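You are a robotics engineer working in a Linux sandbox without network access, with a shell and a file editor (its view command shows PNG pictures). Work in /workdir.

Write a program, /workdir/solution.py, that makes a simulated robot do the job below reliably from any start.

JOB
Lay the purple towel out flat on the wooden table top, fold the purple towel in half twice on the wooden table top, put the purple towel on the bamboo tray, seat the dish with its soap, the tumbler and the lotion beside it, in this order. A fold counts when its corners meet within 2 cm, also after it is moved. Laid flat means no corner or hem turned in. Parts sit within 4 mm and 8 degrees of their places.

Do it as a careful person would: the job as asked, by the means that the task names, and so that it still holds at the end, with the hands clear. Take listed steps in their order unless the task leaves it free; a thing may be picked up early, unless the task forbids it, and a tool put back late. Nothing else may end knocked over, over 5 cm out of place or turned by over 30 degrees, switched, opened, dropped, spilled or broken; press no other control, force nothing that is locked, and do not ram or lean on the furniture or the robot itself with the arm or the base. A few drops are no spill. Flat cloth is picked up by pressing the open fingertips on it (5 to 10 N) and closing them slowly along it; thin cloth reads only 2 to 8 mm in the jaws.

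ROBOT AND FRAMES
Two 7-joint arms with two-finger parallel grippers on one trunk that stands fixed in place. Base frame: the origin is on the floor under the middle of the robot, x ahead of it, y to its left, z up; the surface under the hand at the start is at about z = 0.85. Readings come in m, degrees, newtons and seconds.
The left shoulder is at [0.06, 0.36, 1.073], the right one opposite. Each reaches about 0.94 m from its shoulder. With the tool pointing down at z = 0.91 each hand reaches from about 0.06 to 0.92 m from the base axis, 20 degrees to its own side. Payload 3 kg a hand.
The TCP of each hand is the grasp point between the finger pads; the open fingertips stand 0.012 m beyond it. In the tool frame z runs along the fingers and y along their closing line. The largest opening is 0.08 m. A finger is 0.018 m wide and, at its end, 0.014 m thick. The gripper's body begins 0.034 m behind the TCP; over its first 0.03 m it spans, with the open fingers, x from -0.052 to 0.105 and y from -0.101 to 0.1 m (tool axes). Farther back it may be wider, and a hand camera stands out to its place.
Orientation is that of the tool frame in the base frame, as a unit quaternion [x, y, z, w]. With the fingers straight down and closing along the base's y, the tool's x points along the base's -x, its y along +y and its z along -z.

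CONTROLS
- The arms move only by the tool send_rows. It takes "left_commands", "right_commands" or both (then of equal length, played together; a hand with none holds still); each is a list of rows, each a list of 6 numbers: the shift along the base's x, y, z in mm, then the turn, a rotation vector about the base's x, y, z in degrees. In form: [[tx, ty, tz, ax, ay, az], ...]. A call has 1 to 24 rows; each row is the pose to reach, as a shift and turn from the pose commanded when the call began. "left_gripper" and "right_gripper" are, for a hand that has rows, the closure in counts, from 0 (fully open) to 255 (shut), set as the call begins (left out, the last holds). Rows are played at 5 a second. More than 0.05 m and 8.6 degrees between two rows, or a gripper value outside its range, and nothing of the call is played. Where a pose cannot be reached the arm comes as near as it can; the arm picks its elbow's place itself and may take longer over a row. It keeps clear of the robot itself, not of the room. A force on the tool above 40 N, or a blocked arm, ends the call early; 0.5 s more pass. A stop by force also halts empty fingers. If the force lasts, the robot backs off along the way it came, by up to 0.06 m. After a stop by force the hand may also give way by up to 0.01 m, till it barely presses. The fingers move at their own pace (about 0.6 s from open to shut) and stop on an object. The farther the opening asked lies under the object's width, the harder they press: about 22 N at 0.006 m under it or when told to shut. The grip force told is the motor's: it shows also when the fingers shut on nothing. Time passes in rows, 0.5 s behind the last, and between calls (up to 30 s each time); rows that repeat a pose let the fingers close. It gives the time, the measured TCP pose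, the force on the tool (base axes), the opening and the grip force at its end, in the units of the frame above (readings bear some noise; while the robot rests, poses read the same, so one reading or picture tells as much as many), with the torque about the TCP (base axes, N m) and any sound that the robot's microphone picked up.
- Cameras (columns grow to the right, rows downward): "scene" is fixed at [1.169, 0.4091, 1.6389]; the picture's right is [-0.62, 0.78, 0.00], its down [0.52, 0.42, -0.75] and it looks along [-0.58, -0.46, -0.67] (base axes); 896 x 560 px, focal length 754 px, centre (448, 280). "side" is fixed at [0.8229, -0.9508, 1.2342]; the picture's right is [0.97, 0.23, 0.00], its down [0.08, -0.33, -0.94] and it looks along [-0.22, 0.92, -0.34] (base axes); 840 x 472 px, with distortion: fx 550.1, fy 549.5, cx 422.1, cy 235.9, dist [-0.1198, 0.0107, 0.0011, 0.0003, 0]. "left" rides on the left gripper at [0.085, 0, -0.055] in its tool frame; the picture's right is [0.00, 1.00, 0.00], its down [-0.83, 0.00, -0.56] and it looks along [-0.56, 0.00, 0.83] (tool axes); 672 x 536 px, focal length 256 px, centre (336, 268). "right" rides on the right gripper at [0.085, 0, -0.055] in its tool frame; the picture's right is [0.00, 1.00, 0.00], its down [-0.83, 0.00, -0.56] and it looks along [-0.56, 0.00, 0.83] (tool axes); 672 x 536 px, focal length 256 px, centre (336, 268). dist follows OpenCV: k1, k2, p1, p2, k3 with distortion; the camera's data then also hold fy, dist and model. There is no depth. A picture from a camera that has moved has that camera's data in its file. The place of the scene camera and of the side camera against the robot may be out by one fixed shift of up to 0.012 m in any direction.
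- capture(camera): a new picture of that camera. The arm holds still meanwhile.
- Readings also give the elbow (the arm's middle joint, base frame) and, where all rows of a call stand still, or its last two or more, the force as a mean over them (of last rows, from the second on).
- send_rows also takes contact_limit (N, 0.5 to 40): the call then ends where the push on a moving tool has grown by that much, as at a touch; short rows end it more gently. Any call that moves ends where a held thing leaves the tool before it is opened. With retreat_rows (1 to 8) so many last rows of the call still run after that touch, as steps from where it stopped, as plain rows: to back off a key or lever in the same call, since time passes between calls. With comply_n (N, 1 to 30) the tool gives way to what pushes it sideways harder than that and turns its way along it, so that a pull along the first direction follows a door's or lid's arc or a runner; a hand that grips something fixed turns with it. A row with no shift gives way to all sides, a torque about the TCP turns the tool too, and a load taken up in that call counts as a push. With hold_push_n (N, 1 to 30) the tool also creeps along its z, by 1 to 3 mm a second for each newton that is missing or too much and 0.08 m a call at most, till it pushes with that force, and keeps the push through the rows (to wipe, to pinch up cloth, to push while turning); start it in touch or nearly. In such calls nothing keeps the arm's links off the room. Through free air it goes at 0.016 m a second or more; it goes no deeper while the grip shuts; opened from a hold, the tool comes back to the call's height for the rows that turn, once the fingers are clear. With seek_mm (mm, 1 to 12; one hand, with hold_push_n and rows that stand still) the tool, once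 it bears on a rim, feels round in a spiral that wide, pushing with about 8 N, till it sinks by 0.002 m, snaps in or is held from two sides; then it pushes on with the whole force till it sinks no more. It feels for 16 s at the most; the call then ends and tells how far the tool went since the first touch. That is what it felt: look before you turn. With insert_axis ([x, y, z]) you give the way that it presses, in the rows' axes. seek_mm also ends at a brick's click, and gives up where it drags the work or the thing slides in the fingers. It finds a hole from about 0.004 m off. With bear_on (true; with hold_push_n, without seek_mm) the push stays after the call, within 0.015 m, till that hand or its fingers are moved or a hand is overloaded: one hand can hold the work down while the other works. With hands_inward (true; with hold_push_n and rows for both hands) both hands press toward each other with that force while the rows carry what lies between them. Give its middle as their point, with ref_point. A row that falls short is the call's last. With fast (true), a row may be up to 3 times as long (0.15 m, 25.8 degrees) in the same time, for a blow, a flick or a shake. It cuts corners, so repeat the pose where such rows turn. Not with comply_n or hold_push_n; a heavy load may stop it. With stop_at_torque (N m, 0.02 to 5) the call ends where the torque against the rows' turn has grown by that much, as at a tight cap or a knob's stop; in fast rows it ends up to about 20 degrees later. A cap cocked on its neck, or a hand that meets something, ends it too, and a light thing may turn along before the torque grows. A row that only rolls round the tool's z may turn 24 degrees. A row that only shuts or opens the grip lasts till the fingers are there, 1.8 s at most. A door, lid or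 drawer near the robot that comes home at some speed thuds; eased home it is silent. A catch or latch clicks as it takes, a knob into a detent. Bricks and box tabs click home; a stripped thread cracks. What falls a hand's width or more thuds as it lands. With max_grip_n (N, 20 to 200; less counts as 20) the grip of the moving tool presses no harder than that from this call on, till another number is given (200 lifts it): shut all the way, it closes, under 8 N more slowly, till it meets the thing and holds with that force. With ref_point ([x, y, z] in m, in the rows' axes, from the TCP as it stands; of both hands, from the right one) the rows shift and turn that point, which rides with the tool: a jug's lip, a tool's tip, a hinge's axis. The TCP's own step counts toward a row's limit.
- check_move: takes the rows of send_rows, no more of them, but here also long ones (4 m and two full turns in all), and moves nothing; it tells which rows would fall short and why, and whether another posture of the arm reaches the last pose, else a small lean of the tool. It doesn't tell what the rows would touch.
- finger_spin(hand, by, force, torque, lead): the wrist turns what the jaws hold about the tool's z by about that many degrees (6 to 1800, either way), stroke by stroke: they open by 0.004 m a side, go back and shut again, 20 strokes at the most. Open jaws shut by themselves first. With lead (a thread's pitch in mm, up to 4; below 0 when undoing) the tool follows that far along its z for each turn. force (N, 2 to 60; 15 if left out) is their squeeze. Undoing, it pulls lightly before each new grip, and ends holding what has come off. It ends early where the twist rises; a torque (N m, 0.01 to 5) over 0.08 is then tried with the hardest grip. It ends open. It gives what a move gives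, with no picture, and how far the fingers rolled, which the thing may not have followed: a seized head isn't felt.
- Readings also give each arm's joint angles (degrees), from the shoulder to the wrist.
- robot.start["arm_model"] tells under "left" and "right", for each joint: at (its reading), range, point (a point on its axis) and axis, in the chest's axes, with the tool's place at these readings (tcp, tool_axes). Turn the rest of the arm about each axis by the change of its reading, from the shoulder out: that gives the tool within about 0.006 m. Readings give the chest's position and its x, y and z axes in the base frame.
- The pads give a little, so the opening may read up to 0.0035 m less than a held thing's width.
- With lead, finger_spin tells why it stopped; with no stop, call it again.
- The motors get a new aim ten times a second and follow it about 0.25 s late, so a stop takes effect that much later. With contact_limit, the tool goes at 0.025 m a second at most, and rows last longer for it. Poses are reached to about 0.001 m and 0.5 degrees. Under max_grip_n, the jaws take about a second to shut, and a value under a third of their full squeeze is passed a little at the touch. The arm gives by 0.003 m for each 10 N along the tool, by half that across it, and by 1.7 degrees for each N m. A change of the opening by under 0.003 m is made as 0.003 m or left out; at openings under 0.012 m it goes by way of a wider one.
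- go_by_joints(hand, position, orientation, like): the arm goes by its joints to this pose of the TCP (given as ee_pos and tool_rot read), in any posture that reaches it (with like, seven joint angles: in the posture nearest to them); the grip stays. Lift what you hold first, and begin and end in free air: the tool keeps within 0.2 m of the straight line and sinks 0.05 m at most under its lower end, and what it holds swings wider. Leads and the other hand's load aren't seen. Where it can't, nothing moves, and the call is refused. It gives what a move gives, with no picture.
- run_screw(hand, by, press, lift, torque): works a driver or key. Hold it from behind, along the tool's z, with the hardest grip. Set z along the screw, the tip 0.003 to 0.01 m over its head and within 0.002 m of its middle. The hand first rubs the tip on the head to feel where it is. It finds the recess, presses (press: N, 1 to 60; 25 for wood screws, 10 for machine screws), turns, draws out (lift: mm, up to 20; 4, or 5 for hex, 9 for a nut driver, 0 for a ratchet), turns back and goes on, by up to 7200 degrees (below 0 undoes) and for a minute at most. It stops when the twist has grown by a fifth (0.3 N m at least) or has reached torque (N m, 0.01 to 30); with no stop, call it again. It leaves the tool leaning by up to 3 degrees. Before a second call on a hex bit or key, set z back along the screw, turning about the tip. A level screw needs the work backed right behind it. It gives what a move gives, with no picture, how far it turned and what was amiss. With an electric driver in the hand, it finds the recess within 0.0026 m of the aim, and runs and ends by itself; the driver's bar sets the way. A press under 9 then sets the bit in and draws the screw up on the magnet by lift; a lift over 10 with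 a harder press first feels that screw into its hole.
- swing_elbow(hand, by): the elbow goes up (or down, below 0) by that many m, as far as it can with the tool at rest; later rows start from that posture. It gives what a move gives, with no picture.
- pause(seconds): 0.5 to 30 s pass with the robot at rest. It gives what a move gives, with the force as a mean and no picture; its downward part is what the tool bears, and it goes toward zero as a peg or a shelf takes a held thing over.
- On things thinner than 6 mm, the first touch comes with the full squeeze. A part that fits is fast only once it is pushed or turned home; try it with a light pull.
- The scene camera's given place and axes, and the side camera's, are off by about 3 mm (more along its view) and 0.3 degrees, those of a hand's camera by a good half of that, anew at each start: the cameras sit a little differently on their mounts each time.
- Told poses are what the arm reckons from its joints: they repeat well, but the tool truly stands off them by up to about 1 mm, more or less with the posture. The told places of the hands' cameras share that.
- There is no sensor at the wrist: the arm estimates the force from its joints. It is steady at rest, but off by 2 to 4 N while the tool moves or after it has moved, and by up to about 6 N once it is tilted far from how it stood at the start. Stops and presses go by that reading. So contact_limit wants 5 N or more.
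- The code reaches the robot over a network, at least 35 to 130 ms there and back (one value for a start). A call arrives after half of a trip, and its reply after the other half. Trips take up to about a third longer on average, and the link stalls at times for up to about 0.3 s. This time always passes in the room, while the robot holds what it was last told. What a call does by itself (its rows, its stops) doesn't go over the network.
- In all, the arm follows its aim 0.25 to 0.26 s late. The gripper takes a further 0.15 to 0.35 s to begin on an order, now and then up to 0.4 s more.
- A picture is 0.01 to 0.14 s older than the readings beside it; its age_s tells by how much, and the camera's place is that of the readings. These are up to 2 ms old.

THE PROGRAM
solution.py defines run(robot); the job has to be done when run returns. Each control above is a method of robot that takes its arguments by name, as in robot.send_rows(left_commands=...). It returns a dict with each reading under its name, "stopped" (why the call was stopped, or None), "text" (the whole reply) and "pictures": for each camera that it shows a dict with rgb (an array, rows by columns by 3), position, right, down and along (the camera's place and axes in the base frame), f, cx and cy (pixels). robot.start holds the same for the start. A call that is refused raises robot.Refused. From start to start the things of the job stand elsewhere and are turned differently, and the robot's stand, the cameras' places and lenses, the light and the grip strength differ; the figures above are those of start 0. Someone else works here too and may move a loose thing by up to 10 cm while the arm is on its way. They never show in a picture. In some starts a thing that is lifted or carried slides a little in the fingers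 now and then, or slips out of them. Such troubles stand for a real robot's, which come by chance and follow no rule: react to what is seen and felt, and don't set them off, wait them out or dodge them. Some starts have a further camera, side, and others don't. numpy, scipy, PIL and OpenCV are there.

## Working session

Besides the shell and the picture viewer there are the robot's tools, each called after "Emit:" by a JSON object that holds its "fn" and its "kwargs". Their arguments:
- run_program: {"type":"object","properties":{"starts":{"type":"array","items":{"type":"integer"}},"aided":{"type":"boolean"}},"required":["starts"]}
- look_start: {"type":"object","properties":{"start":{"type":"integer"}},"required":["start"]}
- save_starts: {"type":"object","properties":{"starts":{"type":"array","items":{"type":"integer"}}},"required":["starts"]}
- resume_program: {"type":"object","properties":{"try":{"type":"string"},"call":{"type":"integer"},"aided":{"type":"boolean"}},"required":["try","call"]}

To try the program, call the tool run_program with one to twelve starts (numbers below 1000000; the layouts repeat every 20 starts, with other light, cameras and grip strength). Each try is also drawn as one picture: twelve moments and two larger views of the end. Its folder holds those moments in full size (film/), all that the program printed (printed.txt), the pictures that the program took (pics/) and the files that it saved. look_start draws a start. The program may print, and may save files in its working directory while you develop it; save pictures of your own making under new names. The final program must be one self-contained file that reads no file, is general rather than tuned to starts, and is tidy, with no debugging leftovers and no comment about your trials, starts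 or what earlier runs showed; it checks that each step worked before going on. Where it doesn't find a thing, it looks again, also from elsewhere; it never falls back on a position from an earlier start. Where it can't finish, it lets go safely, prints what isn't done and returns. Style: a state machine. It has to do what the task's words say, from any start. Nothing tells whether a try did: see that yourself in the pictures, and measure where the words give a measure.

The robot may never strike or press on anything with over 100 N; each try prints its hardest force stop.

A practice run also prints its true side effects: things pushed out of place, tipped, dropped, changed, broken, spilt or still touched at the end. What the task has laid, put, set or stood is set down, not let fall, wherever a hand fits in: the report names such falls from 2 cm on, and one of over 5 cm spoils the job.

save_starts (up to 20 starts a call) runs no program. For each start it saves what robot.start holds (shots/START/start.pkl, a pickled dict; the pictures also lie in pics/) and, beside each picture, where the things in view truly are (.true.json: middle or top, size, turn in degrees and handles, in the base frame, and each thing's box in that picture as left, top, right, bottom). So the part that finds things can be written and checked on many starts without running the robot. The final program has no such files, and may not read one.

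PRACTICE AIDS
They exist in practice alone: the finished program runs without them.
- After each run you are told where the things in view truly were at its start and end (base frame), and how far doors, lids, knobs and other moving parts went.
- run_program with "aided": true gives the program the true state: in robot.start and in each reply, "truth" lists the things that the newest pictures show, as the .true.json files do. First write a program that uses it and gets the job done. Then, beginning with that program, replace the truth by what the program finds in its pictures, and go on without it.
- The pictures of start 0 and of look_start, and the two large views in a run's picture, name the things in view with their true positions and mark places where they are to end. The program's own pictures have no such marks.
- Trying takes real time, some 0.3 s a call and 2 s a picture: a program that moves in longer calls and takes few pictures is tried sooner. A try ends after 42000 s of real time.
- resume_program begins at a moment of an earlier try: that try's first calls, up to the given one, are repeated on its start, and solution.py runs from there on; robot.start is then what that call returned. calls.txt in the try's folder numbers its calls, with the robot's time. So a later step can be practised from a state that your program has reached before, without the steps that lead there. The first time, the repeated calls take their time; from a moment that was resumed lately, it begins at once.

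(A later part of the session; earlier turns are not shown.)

View /tmp/s.png

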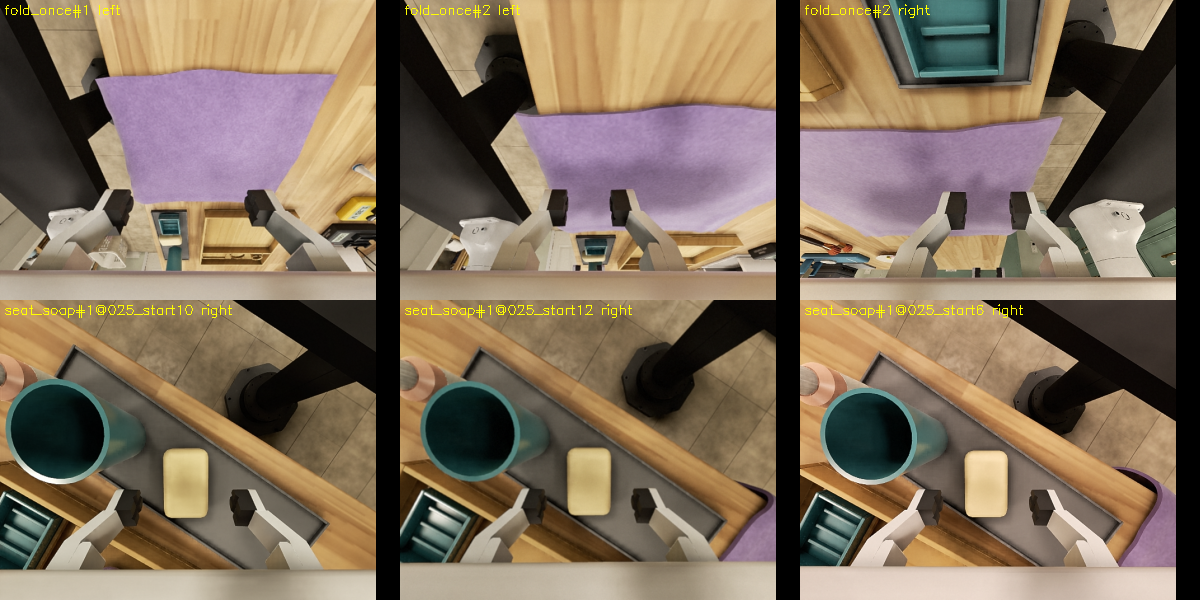

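```bash
cd /workdir && wc -l src/*.py && cat src/a_motion.py src/b_view.py
```

```text
  173 src/a_motion.py
  100 src/b_view.py
  320 src/c_models.py
  119 src/d_towel.py
  111 src/e_plan.py
  594 src/f_job.py
 1417 total
import itertools
import math
from collections import Counter
from dataclasses import dataclass, replace

import cv2
import numpy as np
from scipy import ndimage
from scipy.spatial.transform import Rotation

TABLE_Z = 0.85
LEFT, RIGHT = "left", "right"
BOTH = (LEFT, RIGHT)
SHOULDER = {LEFT: np.array([0.06, 0.36]), RIGHT: np.array([0.06, -0.36])}
FULL_OPENING = 0.08
FINGERTIP = 0.012


class StepFailed(Exception):
    """A step did not give the result that the next one needs."""


def vec(*values):
    return np.array(values, float)


def unit(v):
    return v / np.linalg.norm(v)


def heading(degrees):
    return vec(math.cos(math.radians(degrees)), math.sin(math.radians(degrees)))


def bearing(v):
    return math.degrees(math.atan2(v[1], v[0]))


def left_of(v):
    return vec(-v[1], v[0])


def wrap(degrees, period=360.0, around=0.0):
    return (degrees - around + period / 2) % period - period / 2 + around


# ---------------------------------------------------------------- motion

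FINGERS_DOWN = Rotation.from_quat([0, 1, 0, 0])


@dataclass(frozen=True)
class Pose:
    """A tool pose: place, height over the table, turn about the vertical, lean of the fingers.

    At yaw 0 the jaws close along y and the camera is on the robot's side.
    The lean is a horizontal vector, in degrees, toward which the fingers point.
    """
    xy: np.ndarray
    height: float
    yaw: float = 0.0
    lean: np.ndarray = (0.0, 0.0)

    @property
    def point(self):
        return vec(*self.xy, TABLE_Z + self.height)

    @property
    def rotation(self):
        tip = Rotation.from_rotvec([self.lean[1], -self.lean[0], 0], degrees=True)
        return tip * Rotation.from_euler("z", self.yaw, degrees=True) * FINGERS_DOWN

    @staticmethod
    def measured(point, quaternion, near_yaw):
        rotation = Rotation.from_quat(quaternion)
        fingers = rotation.apply([0, 0, 1])
        spread = math.hypot(fingers[0], fingers[1])
        lean = fingers[:2] / max(spread, 1e-9) * math.degrees(math.atan2(spread, -fingers[2]))
        upright = Rotation.from_rotvec([-lean[1], lean[0], 0], degrees=True) * rotation
        yaw = wrap(bearing(upright.apply([-1, 0, 0])), around=near_yaw)
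        return Pose(vec(*point[:2]), point[2] - TABLE_Z, yaw, lean)

    def at(self, height):
        return replace(self, height=height)

    def moved(self, by=(0.0, 0.0), up=0.0):
        return replace(self, xy=self.xy + np.asarray(by), height=self.height + up)

    def toward(self, other, share):
        def mix(a, b):
            return np.asarray(a) + (np.asarray(b) - np.asarray(a)) * share
        return Pose(mix(self.xy, other.xy), float(mix(self.height, other.height)),
                    float(mix(self.yaw, other.yaw)), mix(self.lean, other.lean))

    def rows_to(self, other, step):
        turn = abs(other.yaw - self.yaw) + np.linalg.norm(np.subtract(other.lean, self.lean))
        return max(1, math.ceil(np.linalg.norm(other.point - self.point) / step), math.ceil(turn / 8.0))


def stretch(hand, xy):
    return float(np.linalg.norm(xy - SHOULDER[hand]))


def lean_needed(hand, xy, height):
    """How far the fingers must lean away from the shoulder to get there."""
    distance = stretch(hand, xy) + np.interp(height, [0.1, 0.2, 0.3, 0.4], [0, 0.02, 0.05, 0.1])
    return float(np.interp(distance, [0.79, 0.84, 0.88, 0.905], [0, 15, 30, 45]))


def within_reach(hand, pose):
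    """The pose, leaning outward if it is too far for upright fingers."""
    outward = unit(pose.xy - SHOULDER[hand])
    needed = lean_needed(hand, pose.xy, pose.height)
    missing = max(0.0, needed - np.dot(pose.lean, outward)) if needed else 0.0
    return replace(pose, lean=np.asarray(pose.lean) + outward * missing)


class Arms:
    """Moves both hands through absolute poses and keeps the latest readings."""

    def __init__(self, robot):
        self.robot = robot
        self.pose = {hand: Pose(vec(0, 0), 0) for hand in BOTH}
        self.note(robot.start)

    def note(self, reply):
        self.reply = reply
        for hand in BOTH:
            self.pose[hand] = Pose.measured(
                reply[hand + "_ee_pos"], reply[hand + "_tool_rot"], self.pose[hand].yaw)

    def opening(self, hand):
        return self.reply[hand + "_opening"]

    def send(self, rows, jaws=None, **options):
        """One call; True if all of it was played."""
        for hand, poses in rows.items():
            now = self.pose[hand]
            options[hand + "_commands"] = [
                [*((pose.point - now.point) * 1000).tolist(),
                 *(pose.rotation * now.rotation.inv()).as_rotvec(degrees=True).tolist()]
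                for pose in poses]
            if jaws is not None:
                options[hand + "_gripper"] = round(255 * (1 - min(jaws, FULL_OPENING) / FULL_OPENING))
        self.note(self.robot.send_rows(**options))
        return not self.reply["stopped"] and "out of reach" not in self.reply["text"]

    def try_move(self, *stations, step=0.045, dwell=0, **options):
        """Goes through the stations, each a dict of hand and pose; False if cut short."""
        rows = {hand: [self.pose[hand]] for hand in stations[0]}
        for station in stations:
            count = max(rows[hand][-1].rows_to(pose, step) for hand, pose in station.items())
            for hand, pose in station.items():
                start = rows[hand][-1]
                rows[hand] += [start.toward(pose, (k + 1) / count) for k in range(count)]
        rows = {hand: poses[1:] + poses[-1:] * dwell for hand, poses in rows.items()}
        total = len(next(iter(rows.values())))
        size = math.ceil(total / math.ceil(total / 24))
        for first in range(0, total, size):
            if not self.send({hand: poses[first:first + size] for hand, poses in rows.items()}, **options):
                return False
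            options.pop("jaws", None)
        return True

    def move(self, *stations, **options):
        if not self.try_move(*stations, **options):
            raise StepFailed(self.reply["stopped"] or "a pose was out of reach")

    def stay(self, hands, rows=1, **options):
        return self.send({hand: [self.pose[hand]] * rows for hand in hands}, **options)

    def raised(self, hands, up, by=(0.0, 0.0)):
        return {hand: self.pose[hand].moved(by, up) for hand in hands}


# ---------------------------------------------------------------- pictures

def lift(xy, height):
    """Points on a level at this height over the table."""
    xy = np.asarray(xy, float)
    return np.concatenate([xy, np.full((*xy.shape[:-1], 1), TABLE_Z + height)], -1)


def box(xs, ys, zs):
    return np.array([(x, y, z) for x in xs for y in ys for z in zs], float)


def ramp(values, zero, one):
    return np.clip((values - zero) / (one - zero), 0, 1)


def sample(image, pixels):
    """The image between its pixels; zero outside it."""
    places = [pixels[..., 1] - 0.5, pixels[..., 0] - 0.5]
    return ndimage.map_coordinates(image, places, order=1)


@dataclass(frozen=True)
class Grid:
    """Square cells over a patch of the table; rows run along x and columns along y."""
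    low: np.ndarray
    high: np.ndarray
    cell: float

    def points(self, height):
        xs, ys = (np.arange(a, b, self.cell) for a, b in zip(self.low, self.high))
        return lift(np.stack(np.meshgrid(xs, ys, indexing="ij"), -1), height)

    def xy(self, cells):
        return self.low + self.cell * np.asarray(cells)


class View:
    """A picture of a hand's camera, with how much each pixel looks like each material."""

    def __init__(self, picture, hand_pose, opening, mount=np.zeros(6)):
        self.told_position = np.asarray(picture["position"], float)
        self.told_axes = np.array([picture["right"], picture["down"], picture["along"]], float)
        self.focal, self.centre = picture["f"], vec(picture["cx"], picture["cy"])
        self.remount(mount)
        self.clear = self.beside_hand(picture["rgb"].shape[:2], hand_pose, opening)
        self.colour = cv2.GaussianBlur(picture["rgb"].astype(np.float32), (0, 0), 0.7)
        self.looks = self.materials()

    def remount(self, mount):
        """Corrects the told camera by a shift and a turn in its own axes."""
        self.position = self.told_position + mount[:3] @ self.told_axes
        self.axes = Rotation.from_rotvec(mount[3:]).as_matrix() @ self.told_axes

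    def project(self, points):
        local = (points - self.position) @ self.axes.T
        return self.centre + self.focal * local[..., :2] / np.maximum(local[..., 2:], 1e-3)

    def at(self, material, points):
        return sample(self.looks[material], self.project(points))

    def sees(self, points):
        return sample(self.clear, self.project(points)) > 0.99

    def beside_hand(self, size, hand_pose, opening):
        parts = [box((-0.028, 0.024), (-0.1, 0.1), (-0.036, -0.05))]
        for side in (-1, 1):
            parts.append(np.vstack([
                box((-0.009, 0.009), side * (opening / 2 + vec(-0.001, 0.015)), (0.0115,)),
                box((-0.01, 0.011), side * (opening / 2 + vec(-0.001, 0.03)), (-0.034,))]))
        clear = np.ones(size, np.float32)
        for part in parts:
            pixels = self.project(hand_pose.point + hand_pose.rotation.apply(part))
            cv2.fillConvexPoly(clear, cv2.convexHull(pixels.astype(np.int32)), 0)
        return clear

    def materials(self):
        """Colours are taken relative to the wood, which fills most of every picture."""
        colour = np.log(self.colour + 4)
        light = colour[..., 1]
        red, blue = colour[..., 0] - light, colour[..., 2] - light
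        wood = (red > 0.08) & (red < 0.5) & (blue < -0.27) & (self.clear > 0)
        if wood.mean() < 0.02:
            wood = self.clear > 0
        red, blue, light = (channel - np.median(channel[wood]) for channel in (red, blue, light))
        teal = ramp(red, -0.24, -0.42)
        peach = ramp(blue + red, 0.08, 0.16) * ramp(red, -0.09, -0.04) * ramp(blue, 0.04, 0.1) * ramp(blue, 0.45, 0.35)
        pale = ramp(red, -0.07, -0.12) * ramp(blue, 0.0, 0.08) * ramp(blue + red, 0.36, 0.28) * (1 - teal)
        return {
            "light": light,
            "warmth": red - blue,
            "wood": ramp(blue - red - 0.5 * np.maximum(light, -0.3), 0.28, 0.18),
            "purple": ramp(np.minimum(0.95 * blue, blue + 1.2 * red), 0.22, 0.42),
            "teal": np.maximum(teal, ramp(light, -1.8, -2.4) * ramp(red, 0.0, -0.15)),
            "cream": pale * ramp(blue, 0.35, 0.28) * ramp(light, -0.05, 0.15),
            "white": pale * ramp(blue, 0.18, 0.26) * ramp(light, -0.05, 0.15),
            "peach": peach,
            "lotion": np.maximum(peach, pale * ramp(light, -0.15, 0.05))}
```

```bash
cd /workdir && cat src/c_models.py src/d_towel.py
```

```text
# ---------------------------------------------------------------- rigid things

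@dataclass(frozen=True)
class Place:
    """Where a rigid thing is: the middle of its foot and its turn."""
    origin: np.ndarray
    turn: Rotation

    @staticmethod
    def upright(xy, height, yaw=0.0):
        return Place(lift(xy, height), Rotation.from_euler("z", yaw, degrees=True))

    @property
    def xy(self):
        return self.origin[:2]

    @property
    def height(self):
        return self.origin[2] - TABLE_Z

    @property
    def yaw(self):
        return bearing(self.turn.apply([1, 0, 0]))

    @property
    def tilt(self):
        return math.degrees(math.acos(min(1.0, self.turn.apply([0, 0, 1])[2])))

    def of(self, points):
        return self.origin + np.asarray(points) @ self.turn.as_matrix().T

    def nudged(self, by):
        return Place(self.of(by[:3]), self.turn * Rotation.from_rotvec(by[3:]))


def circle(radius, z, centre=(0.0, 0.0)):
    return np.array([[*(centre + radius * heading(angle)), z] for angle in range(0, 360, 10)])


def rectangle(size, z, centre=(0.0, 0.0)):
    return np.array([[*(centre + vec(*size) * corner / 2), z] for corner in ((1, 1), (-1, 1), (-1, -1), (1, -1))])


def rounded(length, width, radius, z):
    return np.array([[*(vec(x * (length / 2 - radius), y * (width / 2 - radius)) + radius * heading(start + a)), z]
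                     for x, y, start in ((1, 1, 0), (-1, 1, 90), (-1, -1, 180), (1, -1, 270))
                     for a in (0, 30, 60, 90)])


def along_loop(corners, spacing, measure=None):
    """Evenly spaced points on a closed polygon, each with the number of its side."""
    measure = corners if measure is None else measure
    lengths = np.linalg.norm(np.roll(measure, -1, 0) - measure, axis=1)
    ends = np.cumsum(lengths)
    run = np.arange(spacing / 2, ends[-1], spacing)
    side = np.searchsorted(ends, run)
    share = 1 - (ends[side] - run) / lengths[side]
    return corners[side] + (np.roll(corners, -1, 0) - corners)[side] * share[:, None], side


def outward(tangents):
    return np.c_[tangents[:, 1], -tangents[:, 0]] / np.linalg.norm(tangents, axis=1, keepdims=True)


PROFILE_STEP = 0.5


def falls(values):
    return values[:, :-2] - values[:, 2:]


def find_edges(shape, place, view, reach):
    """Outline points of a shape, their normals in the picture, the edge's pixel and its clearness."""
    points, normals = shape.outline(place, view)
    pixels = view.project(place.of(points))
    steps = np.arange(-reach - 1, reach + 1.01, PROFILE_STEP)
    across = pixels[:, None] + normals[:, None] * steps[None, :, None]
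    contrast = shape.contrast(view, across, fine=reach < 4)
    steps = steps[1:-1]
    best = 1 + np.argmax((contrast * np.exp(-0.5 * (steps / reach) ** 2))[:, 1:-1], axis=1)
    before, peak, after = (contrast[np.arange(len(points)), best + k] for k in (-1, 0, 1))
    between = np.clip(0.5 * (before - after) / np.minimum(before - 2 * peak + after, -1e-9), -1, 1)
    offsets = steps[best] + PROFILE_STEP * between
    seen = sample(view.clear, across).min(axis=1) > 0.99
    clearness = np.clip(peak, 0, 1) * (peak >= 0.97 * np.maximum(before, after))
    return points[seen], normals[seen], (pixels + normals * offsets[:, None])[seen], clearness[seen]


def misses(place, view, edges):
    points, normals, pixels, _ = edges
    return np.sum((view.project(place.of(points)) - pixels) * normals, axis=1)


def fit(shape, guess, views, slack, reaches=(8, 5, 3, 2), mount_slack=()):
    """Moves a shape onto its edges in the views; slack is how freely it may shift and turn.

    With mount_slack the camera's seat on the hand is fitted as well.
    Gives the place, the share of the outline that met an edge, and the mount.
    """
    scale = vec(*slack, *mount_slack)
    state = np.zeros(len(scale))

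    def placed(state):
        if len(mount_slack):
            for view in views:
                view.remount((state * scale)[6:])
        return guess.nudged((state * scale)[:6])

    def residuals(state):
        place = placed(state)
        parts = [np.sqrt(weight) * misses(place, view, found) for view, found, weight in zip(views, edges, weights)]
        return np.concatenate([*parts, state])

    for reach in reaches:
        edges = [find_edges(shape, placed(state), view, reach) for view in views]
        for tolerance in (reach, reach / 2.5, reach / 4):
            place = placed(state)
            weights = [found[3] / (1 + (misses(place, view, found) / tolerance) ** 2) ** 2
                       for view, found in zip(views, edges)]
            now = residuals(state)
            slopes = np.array([(residuals(state + 1e-3 * k) - now) / 1e-3 for k in np.eye(len(state))]).T
            state = state - np.linalg.solve(slopes.T @ slopes, slopes.T @ now)
    place = placed(state)
    met = np.concatenate([(abs(misses(place, view, found)) < 1.3) & (found[3] > 0.2)
                          for view, found in zip(views, edges)])
    return place, met.sum() / max(len(met), 30), (state * scale)[6:]


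def on_level(slide=0.02, turn=0.3, rise=1e-5):
    return slide, slide, rise, 1e-5, 1e-5, turn


class Tray:
    """The bamboo tray, known by the lit tops of its walls. The seats lie on its -y side."""
    SIZE = vec(0.25, 0.33)
    WALL, HEIGHT, FLOOR = 0.006, 0.026, 0.006
    DIVIDER_Y = -0.055
    BAY, BAY_SIZE = vec(0.0, 0.0535), vec(0.238, 0.211)
    DISH_SEAT, TUMBLER_SEAT, LOTION_SEAT = vec(-0.068, -0.108), vec(0.019, -0.108), vec(0.088, -0.108)

    def __init__(self):
        inside = self.SIZE - 2 * self.WALL
        self.walls = [rectangle(self.SIZE, self.HEIGHT), rectangle(inside, self.HEIGHT)[::-1],
                      rectangle((inside[0], self.WALL), self.HEIGHT, (0, self.DIVIDER_Y))]
        seats = [rectangle((0.095, 0.067), 0.012, self.DISH_SEAT), rectangle((0.087, 0.059), 0.012, self.DISH_SEAT)[::-1],
                 circle(0.03, 0.014, self.TUMBLER_SEAT), circle(0.026, 0.014, self.TUMBLER_SEAT)[::-1],
                 circle(0.02, 0.02, self.LOTION_SEAT), circle(0.016, 0.02, self.LOTION_SEAT)[::-1]]
        points, tangents = [], []
        for loops, spacing in ((self.walls, 0.008), (seats, 0.004)):
            for loop in loops:
                on_loop, side = along_loop(loop, spacing)
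                points.append(on_loop)
                tangents.append((np.roll(loop, -1, 0) - loop)[side])
        self.points, tangents = np.vstack(points), np.vstack(tangents)
        self.tangents = tangents / np.linalg.norm(tangents, axis=1, keepdims=True)

    def outline(self, place, view):
        ahead = view.project(place.of(self.points + 0.001 * self.tangents))
        return self.points, outward(view.project(place.of(self.points)) - ahead + 1e-9)

    def contrast(self, view, across, fine):
        green = sample(view.colour[..., 1], across)
        covered = np.maximum(sample(view.looks["purple"], across), sample(view.looks["teal"], across))
        return falls(green) / (0.12 * green.max(axis=1, keepdims=True) + 5) * (covered.max(axis=1, keepdims=True) < 0.5)

    def search(self, view, grid):
        """The best match of thin bright lines to the walls, anywhere on the grid."""
        points = grid.points(self.HEIGHT)
        lines = cv2.morphologyEx(view.at("light", points), cv2.MORPH_TOPHAT, np.ones((7, 7), np.uint8))
        lines = (np.minimum(lines, 0.25) * view.at("wood", points) * view.sees(points)).astype(np.float32)
        middle = np.vstack([along_loop(rectangle(self.SIZE - self.WALL, 0), grid.cell)[0],
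                            along_loop(rectangle((self.SIZE[0], 1e-4), 0, (0, self.DIVIDER_Y)), 2 * grid.cell)[0]])
        half = round(0.22 / grid.cell)
        best = (-1.0, None)
        for yaw in range(-30, 31, 2):
            pattern = np.zeros((2 * half + 1,) * 2, np.float32)
            cells = np.round(Place.upright((0, 0), 0, yaw).of(middle)[:, :2] / grid.cell).astype(int) + half
            pattern[cells[:, 0], cells[:, 1]] = 1 / len(cells)
            pattern = cv2.GaussianBlur(pattern, (0, 0), 0.8) - cv2.GaussianBlur(pattern, (0, 0), 5)
            match = cv2.filter2D(lines, -1, pattern, borderType=cv2.BORDER_CONSTANT)
            if match.max() > best[0]:
                best = (match.max(), Place.upright(grid.xy(np.unravel_index(match.argmax(), match.shape)), 0, yaw))
        return best[1]


TRAY = Tray()


@dataclass(frozen=True, eq=False)
class Item:
    """One of the goods, long side along x: convex parts from the top down, and marks that show its materials."""
    name: str
    material: str
    parts: tuple
    marks: tuple
    is_round: bool

    @property
    def size(self):
        return np.ptp(np.vstack(self.parts), axis=0)

    def outline(self, place, view):
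        points, normals, covers = [], [], []
        for part in self.parts:
            pixels = view.project(place.of(part)).astype(np.float32)
            hull = cv2.convexHull(pixels, returnPoints=False)[:, 0]
            spacing = max(2.0, cv2.arcLength(pixels[hull], True) / 120)
            on_hull, side = along_loop(part[hull], spacing, pixels[hull])
            shown = [all(cv2.pointPolygonTest(cover, pixel.tolist(), True) < -2 for cover in covers)
                     for pixel in view.project(place.of(on_hull))]
            points.append(on_hull[shown])
            normals.append(outward((np.roll(pixels[hull], -1, 0) - pixels[hull])[side])[shown])
            covers.append(pixels[hull])
        return np.vstack(points), np.vstack(normals)

    def contrast(self, view, across, fine):
        like = sample(view.looks[self.material], across)
        change = np.linalg.norm([falls(sample(view.colour[..., k], across)) for k in range(3)], axis=0)
        ends = ndimage.maximum_filter1d(np.maximum(falls(like), 0), 3, axis=1)
        return change / (change + 15) * (np.minimum(2.5 * ends, 1) + (0.4 if fine else 0.2))

    def likeness(self, view, origins, yaw):
        """For each foot point: how well the marks show there and the surroundings differ."""
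        turn = Rotation.from_euler("z", yaw, degrees=True)
        shown = [view.at(material, origins[:, None] + turn.apply(points)).mean(axis=1)
                 for material, points in self.marks]
        material, rim = self.marks[0]
        away = outward(np.roll(rim, -1, 0) - np.roll(rim, 1, 0))
        around = rim + 0.008 * np.c_[away, np.zeros(len(rim))]
        spill = view.at(material, origins[:, None] + turn.apply(around)).mean(axis=1)
        return np.prod(shown, axis=0) * (1 - 0.7 * spill)

    def search(self, view, grid, height):
        """Likely places on the grid, the best first."""
        shows = cv2.blur(view.at(self.marks[0][0], grid.points(height + self.size[2])), (5, 5)) > 0.3
        origins = grid.points(height)[shows & view.sees(grid.points(height + self.size[2]))]
        if not len(origins):
            return []
        yaws = [0] if self.is_round else list(range(0, 180, 15))
        scores = np.array([self.likeness(view, origins, yaw) for yaw in yaws])
        places = []
        while len(places) < 3 and scores.max() > 0.15:
            turn, spot = np.unravel_index(scores.argmax(), scores.shape)
            places.append(Place.upright(origins[spot, :2], height, yaws[turn]))
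            scores[:, np.linalg.norm(origins - origins[spot], axis=1) < 0.02] = 0
        return places


def band(length, width, radius, z):
    return along_loop(rounded(length, width, radius, z), 0.008)[0]


def bevelled(length, width, radius, levels):
    return np.vstack([rounded(length - 2 * inset, width - 2 * inset, radius - inset, z) for inset, z in levels])


def turned(levels):
    return np.vstack([circle(radius, z) for radius, z in levels])


DISH = Item("dish", "teal",
            (bevelled(0.084, 0.056, 0.0012, ((0.001, 0), (0, 0.001), (0, 0.017), (0.001, 0.018))),),
            (("teal", band(0.08, 0.052, 0.002, 0.018)),), False)
SOAP = Item("soap", "cream",
            (bevelled(0.068, 0.044, 0.008, ((0.007, 0), (0.002, 0.002), (0, 0.007), (0, 0.017), (0.002, 0.022),
                                            (0.007, 0.024))),),
            (("cream", band(0.061, 0.037, 0.006, 0.022)), ("cream", band(0.04, 0.016, 0.006, 0.024))), False)
TUMBLER = Item("tumbler", "teal", (turned(((0.0245, 0), (0.028, 0.078))),),
               (("teal", circle(0.026, 0.078)), ("teal", circle(0.014, 0.03))), True)
LOTION = Item("lotion", "lotion",
              (turned(((0.009, 0.063), (0.009, 0.077), (0.008, 0.078))),
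               turned(((0.014, 0), (0.015, 0.002), (0.015, 0.058), (0.0095, 0.062)))),
              (("white", circle(0.0065, 0.078)), ("peach", circle(0.013, 0.058))), True)
GOODS = (DISH, SOAP, TUMBLER, LOTION)


def locate(item, view, grid, height=0.005):
    """Where the item stands in this view, or None."""
    best = (0.3, None)
    for guess in item.search(view, grid, height):
        place, met, _ = fit(item, guess, [view], on_level(0.01, 1e-5 if item.is_round else 0.2, 0.002))
        score = met * math.sqrt(item.likeness(view, place.origin[None], place.yaw)[0])
        if score > best[0]:
            best = (score, place)
    return best[1]


def held_place(item, view, expected):
    """Where the held item really is. It may have slid or swung in the fingers."""
    def tried(start):
        return fit(item, start, [view], (0.002, 0.0005, 0.003, 0.005, 0.04, 0.01), reaches=(3, 3, 2))[:2]

    place, met = tried(expected)
    if met > 0.8:
        return place, met
    middle = vec(0, 0, 0.75 * item.size[2])
    for ahead, down, swing in itertools.product((0, -0.004, 0.004), (0, 0.004, 0.008, 0.012), (0, -0.17, 0.17)):
        if ahead and swing:
            continue
        pivot = middle - Rotation.from_rotvec([0, swing, 0]).apply(middle)
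        other, other_met = tried(expected.nudged(vec(*(pivot + [ahead, 0, -down]), 0, swing, 0)))
        if other_met > met + 0.08:
            place, met = other, other_met
    return place, met


def table_edge(view):
    """The x of the table's near edge: the first long step from the dull floor up to wood. None if not in view."""
    grid = Grid(view.position[:2] - [0.15, 0.3], view.position[:2] + [0.3, 0.3], 0.002)
    points = grid.points(0)
    glow = view.at("light", points) + 2 * view.at("warmth", points)
    step = ndimage.gaussian_filter1d(glow, 1.5, axis=0, order=1) * np.roll(view.at("wood", points), -3, axis=0)
    known = ndimage.minimum_filter1d(view.sees(points), 11, axis=0, mode="constant")
    rows = np.array([np.percentile(row[seen], 35) if seen.sum() > 80 else 0 for row, seen in zip(step, known)])
    if rows.max() < 0.04:
        return None
    first = np.argmax(rows > max(0.04, 0.4 * rows.max()))
    return float(grid.low[0] + grid.cell * (first + rows[first:first + 5].argmax()))


# ---------------------------------------------------------------- the towel in the pictures

TOWEL_LENGTH, TOWEL_WIDTH = 0.36, 0.3


@dataclass(frozen=True)
class Outline:
    """The towel from above. Ahead is the one of its two axes that lies closer to x."""
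    border: np.ndarray
    area: float
    whole: bool

    @property
    def ahead(self):
        return heading(wrap(cv2.minAreaRect(self.border.astype(np.float32))[2], 90))

    def corner(self, far, left):
        """The outermost point toward a corner; far and left are 1 or -1."""
        out = self.border @ (far * self.ahead + left * left_of(self.ahead))
        return self.border[out > out.max() - 0.001].mean(axis=0)

    @property
    def corners(self):
        """Near right, far right, far left, near left."""
        return np.array([self.corner(*signs) for signs in ((-1, -1), (1, -1), (1, 1), (-1, 1))])

    @property
    def centre(self):
        return np.array(cv2.minAreaRect(self.border.astype(np.float32))[0])

    @property
    def size(self):
        return vec(np.ptp(self.border @ self.ahead), np.ptp(self.border @ left_of(self.ahead)))

    @property
    def sides(self):
        """The lengths of the right, far, left and near sides."""
        return np.linalg.norm(self.corners - np.roll(self.corners, -1, 0), axis=1)

    def measures(self, depth, width, tolerance, either_way=False):
        """True if the sides that run ahead have this depth and the others this width."""
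        fits = np.all(abs(self.sides - [depth, width] * 2) < tolerance)
        return bool(fits) or either_way and self.measures(width, depth, tolerance)

    def near_hem(self):
        """For each hand, the point of the near hem just inside its corner."""
        ys = {RIGHT: self.corners[0, 1] + 0.022, LEFT: self.corners[3, 1] - 0.024}
        return {hand: vec(self.border[abs(self.border[:, 1] - y) < 0.005, 0].min(), y) for hand, y in ys.items()}

    def shifted(self, by):
        """The border, moved outward by this much."""
        loop = self.border[::5]
        away = outward(np.roll(loop, -3, 0) - np.roll(loop, 3, 0) + 1e-9)
        return loop + by * away * np.sign(np.sum(away * (loop - self.centre)))

    def still_there(self, views, height):
        """True if these views show cloth just inside the outline."""
        inside = lift(self.shifted(-0.012), height)
        purple = np.concatenate([view.at("purple", inside)[view.sees(inside)] for view in views])
        return len(purple) < 20 or np.mean(purple > 0.5) > 0.85

    def stands_up(self, views, height):
        """True if one of the views shows cloth well outside the outline, as where a corner is raised."""
        outside = lift(self.shifted(0.014), height)
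        return any(np.sum(view.sees(outside) & (view.at("purple", outside) > 0.5)) >= 2 for view in views)


def towel_outline(views, grid, height):
    """The largest purple patch; each spot is judged by the camera that is most nearly over it."""
    points = grid.points(height)
    weights = [view.sees(points) / np.linalg.norm(points - view.position, axis=-1) ** 8 for view in views]
    purple = sum(w * view.at("purple", points) for w, view in zip(weights, views)) / (sum(weights) + 1e-9)
    patch = cv2.morphologyEx((purple > 0.5).astype(np.uint8), cv2.MORPH_OPEN, np.ones((2, 2), np.uint8), anchor=(0, 0))
    contours = cv2.findContours(((purple > 0.5) & (cv2.dilate(patch, np.ones((5, 5), np.uint8)) > 0)).astype(np.uint8),
                                cv2.RETR_EXTERNAL, cv2.CHAIN_APPROX_NONE)[0]
    if not contours:
        return None
    cells = max(contours, key=cv2.contourArea)
    area = cv2.contourArea(cells) * grid.cell ** 2
    if area < 0.008:
        return None
    cells = cells[:, 0, ::-1]
    unknown = ndimage.maximum_filter(sum(weights) == 0, 5, mode="constant", cval=True)
    return Outline(grid.xy(cells), area, not unknown[cells[:, 0], cells[:, 1]].any())


def best_path(gain):
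    """The column in each row that gives the greatest sum, moving one column a row at most."""
    totals = [gain[0]]
    for row in gain[1:]:
        totals.append(row + ndimage.maximum_filter1d(totals[-1], 3))
    path = [int(totals[-1].argmax())]
    for total in totals[-2::-1]:
        low = max(0, path[-1] - 1)
        path.append(low + int(total[low:path[-1] + 2].argmax()))
    return np.array(path[::-1])


def top_hem(view, outline, height):
    """Points along the free hem on top of the bundle, right to left. It casts a shadow on its far side."""
    ahead, left = outline.ahead, left_of(outline.ahead)
    along, across = np.arange(-0.19, 0.19, 0.002), np.arange(-0.09, 0.09, 0.001)
    xy = outline.centre + along[:, None, None] * left + across[None, :, None] * ahead
    light, purple = view.at("light", lift(xy, height)), view.at("purple", lift(xy, height)) > 0.5
    inside = ndimage.binary_erosion(ndimage.binary_closing(purple, np.ones((3, 5))), np.ones((1, 7)))
    share = np.cumsum(purple, axis=1) / np.maximum(purple.sum(axis=1, keepdims=True), 1)
    step = -ndimage.gaussian_filter(light, (1.2, 1.0), order=(0, 1))
    gain = np.where(inside & (share > 0.45), np.clip(step, 0, 0.04), 0)
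    path = best_path(gain)
    rows = np.arange(len(path))
    on_top = np.flatnonzero(purple[rows, np.maximum(path - 5, 0)])
    evidence = gain[rows, path]
    if len(on_top) < 100 or np.mean(evidence[on_top] > 0.01) < 0.5:
        return None
    curve = np.polyfit(along, across[path], 4, w=evidence)
    line = outline.centre + along[:, None] * left + np.polyval(curve, along)[:, None] * ahead
    return line[view.at("purple", lift(line - 0.004 * ahead, height)) > 0.5]
```

```bash
cd /workdir && cat src/e_plan.py; cat dev/mk.sh; cat dev/log.py; cat dev/wrap.py; cat dev/vt.py
```

```text
# ---------------------------------------------------------------- room for the hand

@dataclass(frozen=True)
class Block:
    """An upright box or cylinder that reaches from the table up to its top."""
    place: Place
    size: np.ndarray
    top: float
    is_round: bool = False

    @staticmethod
    def around(item, place):
        return Block(Place.upright(place.xy, 0, place.yaw), item.size[:2], place.height + item.size[2], item.is_round)

    def distance(self, points):
        local = abs(self.place.turn.inv().apply(points - self.place.origin)[:, :2])
        beside = np.linalg.norm(local, axis=1) - self.size[0] / 2 if self.is_round else (local - self.size / 2).max(axis=1)
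        return np.maximum(beside, points[:, 2] - TABLE_Z - self.top).min()


def tray_blocks(tray):
    """The walls, the divider and the folded towel."""
    x, y = (Tray.SIZE - Tray.WALL) / 2
    across, along = vec(Tray.SIZE[0], Tray.WALL), vec(Tray.WALL, Tray.SIZE[1])
    parts = [((0, y), across, Tray.HEIGHT), ((0, -y), across, Tray.HEIGHT), ((0, Tray.DIVIDER_Y), across, Tray.HEIGHT),
             ((x, 0), along, Tray.HEIGHT), ((-x, 0), along, Tray.HEIGHT), (Tray.BAY, Tray.BAY_SIZE - 0.03, 0.045)]
    return [Block(Place.upright(tray.of([*centre, 0])[:2], 0, tray.yaw), size, top) for centre, size, top in parts]


def hand_points(opening):
    """Points on the underside of the hand, in the tool's axes."""
    body = [box((-0.028, 0, 0.028), np.linspace(-0.102, 0.102, 21), (-0.034, -0.06)),
            box((-0.052, -0.04), (-0.018, 0, 0.018), (-0.038, -0.06)),
            box(np.linspace(0.04, 0.106, 7), (-0.016, 0, 0.016), (-0.037,))]
    fingers = [box((-0.009, 0, 0.009), side * (opening / 2 + thick * vec(0, 0.5, 1)), (z,)) for side in (-1, 1)
               for thick, z in ((0.014, FINGERTIP), (0.014, -0.005), (0.021, -0.012), (0.027, -0.018))]
    return np.vstack(body + fingers)


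def room(points, blocks):
    return min(block.distance(points) for block in blocks)


def in_hand(pose, points):
    return pose.point + pose.rotation.apply(points)


@dataclass(frozen=True)
class Grasp:
    """How the right hand takes an item and how it is turned at the seat."""
    item: Item
    above_foot: float
    width: float
    turn: float = 0.0
    pitch: float = 0.0
    pick_yaw: float = 0.0
    seat_yaw: float = 0.0

    def yaws(self, place):
        if self.item.is_round:
            return range(-90, 211, 30)
        first = wrap(place.yaw + self.turn, 180, -15)
        return [yaw for yaw in (first, first + 180) if yaw < 215]

    def pose(self, place, near_yaw):
        yaw = near_yaw if self.item.is_round else wrap(place.yaw + self.turn, 180, near_yaw)
        return Pose(place.xy, place.height + self.above_foot, yaw, self.pitch * heading(yaw))


GRASPS = (Grasp(DISH, 0.02, 0.056),
          Grasp(SOAP, 0.025, 0.044), Grasp(SOAP, 0.025, 0.068, turn=90),
          Grasp(TUMBLER, 0.064, 0.056),
          Grasp(LOTION, 0.057, 0.03), Grasp(LOTION, 0.0765, 0.018))
APPROACH_GAP, RELEASE_GAP = 0.012, 0.008


def plan_grasp(item, place, seat, blocks, avoid):
    """The grasp that leaves most room at both ends with little turning and leaning."""
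    def merit(grasp, at, yaw, gap):
        pose = grasp.pose(at, yaw)
        clear = room(in_hand(pose, hand_points(grasp.width + gap)), blocks)
        needed = lean_needed(RIGHT, pose.xy, pose.height + 0.05)
        short = max(0.0, needed - pose.lean @ unit(pose.xy - SHOULDER[RIGHT])) if needed else 0.0
        hidden = room(lift([at.xy - 0.055 * heading(yaw)], 0.065), blocks) < 0.008
        return 1000 * min(clear, 0.005) + 100 * min(clear, 0.02) - short - 2 * hidden

    best = (-np.inf, None)
    choices = enumerate(grasp for grasp in GRASPS if grasp.item is item)
    for (rank, grasp), pitch in itertools.product(choices, (0, -10, 10, -20, 20, -30, 30)):
        grasp = replace(grasp, pitch=pitch)
        picks = {yaw: merit(grasp, place, yaw, APPROACH_GAP) for yaw in grasp.yaws(place)}
        puts = {yaw: merit(grasp, seat, yaw, RELEASE_GAP) for yaw in grasp.yaws(seat)}
        for (pick_yaw, pick), (seat_yaw, put) in itertools.product(picks.items(), puts.items()):
            effort = abs(pitch) / 15 + abs(pick_yaw - seat_yaw) / 90 + abs(seat_yaw - 60) / 200 + 3 * rank
            tried = any(other.item is item and abs(other.pick_yaw - pick_yaw) < 15 and other.pitch == pitch
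                        for other in avoid)
            score = pick + put - effort - 20 * tried
            if score > best[0]:
                best = (score, replace(grasp, pick_yaw=pick_yaw, seat_yaw=seat_yaw))
    return best[1]


def passing_height(start, end, points, blocks):
    """The lowest height at which these points of the tool pass over everything on the way."""
    height = max(start.height, end.height)
    way = [start.toward(end, share) for share in np.linspace(0, 1, 25)]
    while min(room(in_hand(pose.at(height), points), blocks) for pose in way) < 0.015 and height < 0.25:
        height += 0.01
    return height
mk () 
{ 
    ( echo "import json";
    echo "STARTS = $1";
    shift;
    cat src/a_motion.py dev/log.py dev/idmap.py "$@" ) > solution.py;
    python -c "import ast;ast.parse(open('solution.py').read())"
}
full () { ( echo "import json"; cat src/*.py dev/log.py dev/idmap.py dev/wrap.py "$@" ) > solution.py; python -c "import ast;ast.parse(open('solution.py').read())"; }
lg () { for d in runs/$1_*; do echo "== $d"; grep -v '^PIC' $d/log.txt | cut -c1-${2:-220}; done; }
lg () { for d in runs/$1*; do echo "== $d"; egrep '^(S |  P|   [a-z!]|[A-Za-z]*Error)' $d/log.txt | sed 's/call <[^>]*> //' | cut -c1-${2:-220}; done; }
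ex () { P="$1"; shift; full "$@"; echo "$P" | tr ';' '\n' >> solution.py; python -c "import ast;ast.parse(open('solution.py').read())"; }


def log(*a):
    with open('log.txt', 'a') as f: f.write(' '.join(str(x) for x in a) + '\n')
def mm(v): return np.round(np.array(v) * 1000).astype(int).tolist()
def m1(v): return np.round(np.array(v) * 1000, 1).tolist()
def truth(r, name):
    for t in r.get('truth', []):
        if t['name'] == name: return t
_send = Arms.send
def _logged(self, rows, jaws=None, **o):
    ok = _send(self, rows, jaws, **o)
    if not ok: log('   !!', 't%.0f' % self.reply['time'], (self.reply['stopped'] or '')[:90], [l[:200] for l in self.reply['text'].split('\n') if 'out of reach' in l])
    return ok
Arms.send = _logged


# ---------------------------------------------------------------- dev wrapper
import traceback, time as _time
def print(*a): log('  P', *a)
_N = [0]; _TAG = ['start']
_look = Job.look
def _pic(self, hand):
    r = self.robot.capture(camera=hand); _N[0] += 1
    a = self.arms.reply
    log('PIC', _N[0], _TAG[0], hand, 'open', '%.4f' % self.arms.opening(hand), json.dumps(dict(tcp=list(map(float, a[hand + '_ee_pos'])), q=list(map(float, a[hand + '_tool_rot'])), mount=list(map(float, self.mount[hand])), truth=r.get('truth', []))))
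    self.last_truth = r
    for t in r.get('truth', []): self.seen[t['name']] = t
    return View(r['pictures'][hand], self.arms.pose[hand], self.arms.opening(hand), self.mount[hand])
Job.look = _pic
Job.seen = {}
def towel_line(job):
    t = job.seen.get('purple towel')
    if not t or 'own_corners' not in t: return ''
    c = np.array(t['own_corners']); d = lambda i, j: np.linalg.norm(c[i] - c[j])
    return 'c0 %s rel %s d01 %.0f d32 %.0f max %.0f' % (mm(c[0] - [job.edge or 0, 0, TABLE_Z]), [mm(c[k] - c[0]) for k in (1, 2, 3)], 1000 * d(0, 1), 1000 * d(3, 2), 1000 * max(d(i, j) for i in range(4) for j in range(4))) + ' xy %.0f' % (1000 * max(np.linalg.norm((c[i] - c[j])[:2]) for i in range(4) for j in range(4))) + (' sides %s' % mm(job.towel.sides) if job.towel else '')
def goods_line(job):
    out = []
    for it, n in ((DISH, 'ribbed soap dish'), (SOAP, 'guest soap'), (TUMBLER, 'teal tumbler'), (LOTION, 'guest lotion bottle')):
        t, tr = job.seen.get(n), job.seen.get('bamboo guest tray')
        if t and tr: out.append('%s %s y%.0f' % (it.name, m1(np.array(t['centre']) - [*tr['centre'][:2], TABLE_Z]), t['yaw']))
    return ' | '.join(out)
def _state(name):
    f = getattr(Job, name)
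    def g(self):
        _TAG[0] = name; t0 = self.arms.reply['time']; ok = False
        try:
            r = f(self); ok = True
            return r
        finally:
            log('S', name, 'ok' if ok else 'FAIL', 't%.0f-%.0f' % (t0, self.arms.reply['time']), goods_line(self) if name.startswith('seat') or name == 'review' else towel_line(self))
    g.__name__ = name
    setattr(Job, name, g)
for _n in [n for n in dir(Job) if n in ('survey', 'bring_towel', 'spread_towel', 'fold_once', 'turn_strip', 'fold_twice', 'swing_packet', 'carry_towel', 'review', 'size_up', 'check_flat', 'smooth_towel', 'turn_over') or n.startswith('seat_') and n != 'seat_of']: _state(_n)
_pinch = Job.pinch
def _lp(self, grips, jaws, force, *a, **k):
    r = _pinch(self, grips, jaws, force, *a, **k); log('   pinch', jaws, [m1(self.arms.opening(h)) for h in grips]); return r
Job.pinch = _lp
def _after(name, f):
    g = getattr(Job, name)
    def h(self, *a, **k):
        try: return g(self, *a, **k)
        finally: log('   ' + name, f(self))
    setattr(Job, name, h)
_ops = lambda j: [m1(j.arms.opening(h)) for h in BOTH]
_after('pinch_top_layer', _ops)
_after('scoop_near_hem', lambda j: '%s hem %s %s' % (_ops(j), [mm(xy[0] - j.edge) for xy in j.towel.near_hem().values()], towel_line(j)))
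_after('draw_hem_to', lambda j: [mm(xy[0] - j.edge) for xy in j.towel.near_hem().values()])
_after('let_hem_down', towel_line)
_pg = plan_grasp
def plan_grasp(*a):
    g = _pg(*a); log('   grasp', g.item.name, 'h', g.above_foot, 'p', g.pitch, '%.0f>%.0f' % (g.pick_yaw, g.seat_yaw)); return g
_hp = held_place
def held_place(item, view, expected):
    p, met = _hp(item, view, expected); log('   held', item.name, 'met %.2f' % met, 'off', m1(p.origin - expected.origin), 'tilt %.1f' % p.tilt); return p, met
def run(robot):
    job = Job(robot); log('start', start_id(robot))
    for first in ('survey', 'seat_dish'):
        try:
            if first == 'survey' or ('seat the dish' in job.todo and job.tray): job.run(getattr(job, first))
        except Exception:
            log(traceback.format_exc())
    log('cpu %.0f' % _time.process_time())
import sys,json,glob,pickle; sys.path.insert(0,'/workdir/dev')
from pics import *; from mont import mont
for _f in sorted(glob.glob('/workdir/src/[a-f]_*.py')): exec(compile(open(_f).read(),_f,'exec'))
def view_of(p,mount=np.zeros(6)):
    i=p['info']; pic=load(p['file']); v=View(pic,Pose.measured(i['tcp'],i['q'],0),i.get('open',0.08),mount); v.rgb=pic['rgb']; v.truth={t['name']:t for t in i['truth']}; v.hand=Pose.measured(i['tcp'],i['q'],0); return v
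def start_view(s,h):
    st=pickle.load(open(f'/workdir/shots/{s}/start.pkl','rb')); v=View(st['pictures'][h],Pose.measured(st[h+'_ee_pos'],st[h+'_tool_rot'],0),0.08); v.rgb=st['pictures'][h]['rgb']; v.truth={}
    for f in glob.glob(f'/workdir/shots/{s}/pics/*.true.json'):
        j=json.load(open(f))
        for t in (j if isinstance(j,list) else j.get('things',[])): v.truth[t['name']]=t
    return v
SHOTS=sorted(int(d.split('/')[-1]) for d in glob.glob('/workdir/shots/*'))
def mm(v): return np.round(np.array(v)*1000,1).tolist()
def draw(v,shape,place,col=(0,0,255),z=1,im=None):
    if im is None: im=cv2.resize(v.rgb[:,:,::-1],None,fx=z,fy=z,interpolation=cv2.INTER_CUBIC)
    P,_=shape.outline(place,v)
    for q in v.project(place.of(P)): cv2.circle(im,(int((q[0]*z-.5)*16),int((q[1]*z-.5)*16)),12,col,-1,cv2.LINE_AA,4)
    return im
NAME={DISH:'ribbed soap dish',SOAP:'guest soap',TUMBLER:'teal tumbler',LOTION:'guest lotion bottle'}
def true_place(v,it):
    t=v.truth.get(NAME[it]); return t and Place.upright(t['centre'][:2],t['centre'][2]-.85-it.size[2]/2,t['yaw']+90)
MOUNT={0:[-1.1,0.2,3.3,1.1,0.7,-1.0],2:[0.9,2.0,-2.9,-1.8,4.1,0.5],5:[-0.1,0.3,-1.3,-1.3,-2.4,-1.6],8:[-1.5,0.1,1.2,-3.8,3.3,-0.8],12:[-0.8,0.5,-2.9,-1.1,-2.5,-0.5],13:[-0.2,0.6,3.9,-2.3,-0.9,1.1],17:[-1.4,-1.0,-0.3,1.1,-2.8,2.1],18:[0.5,0.8,-2.3,-2.3,0.9,0.8]}
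```

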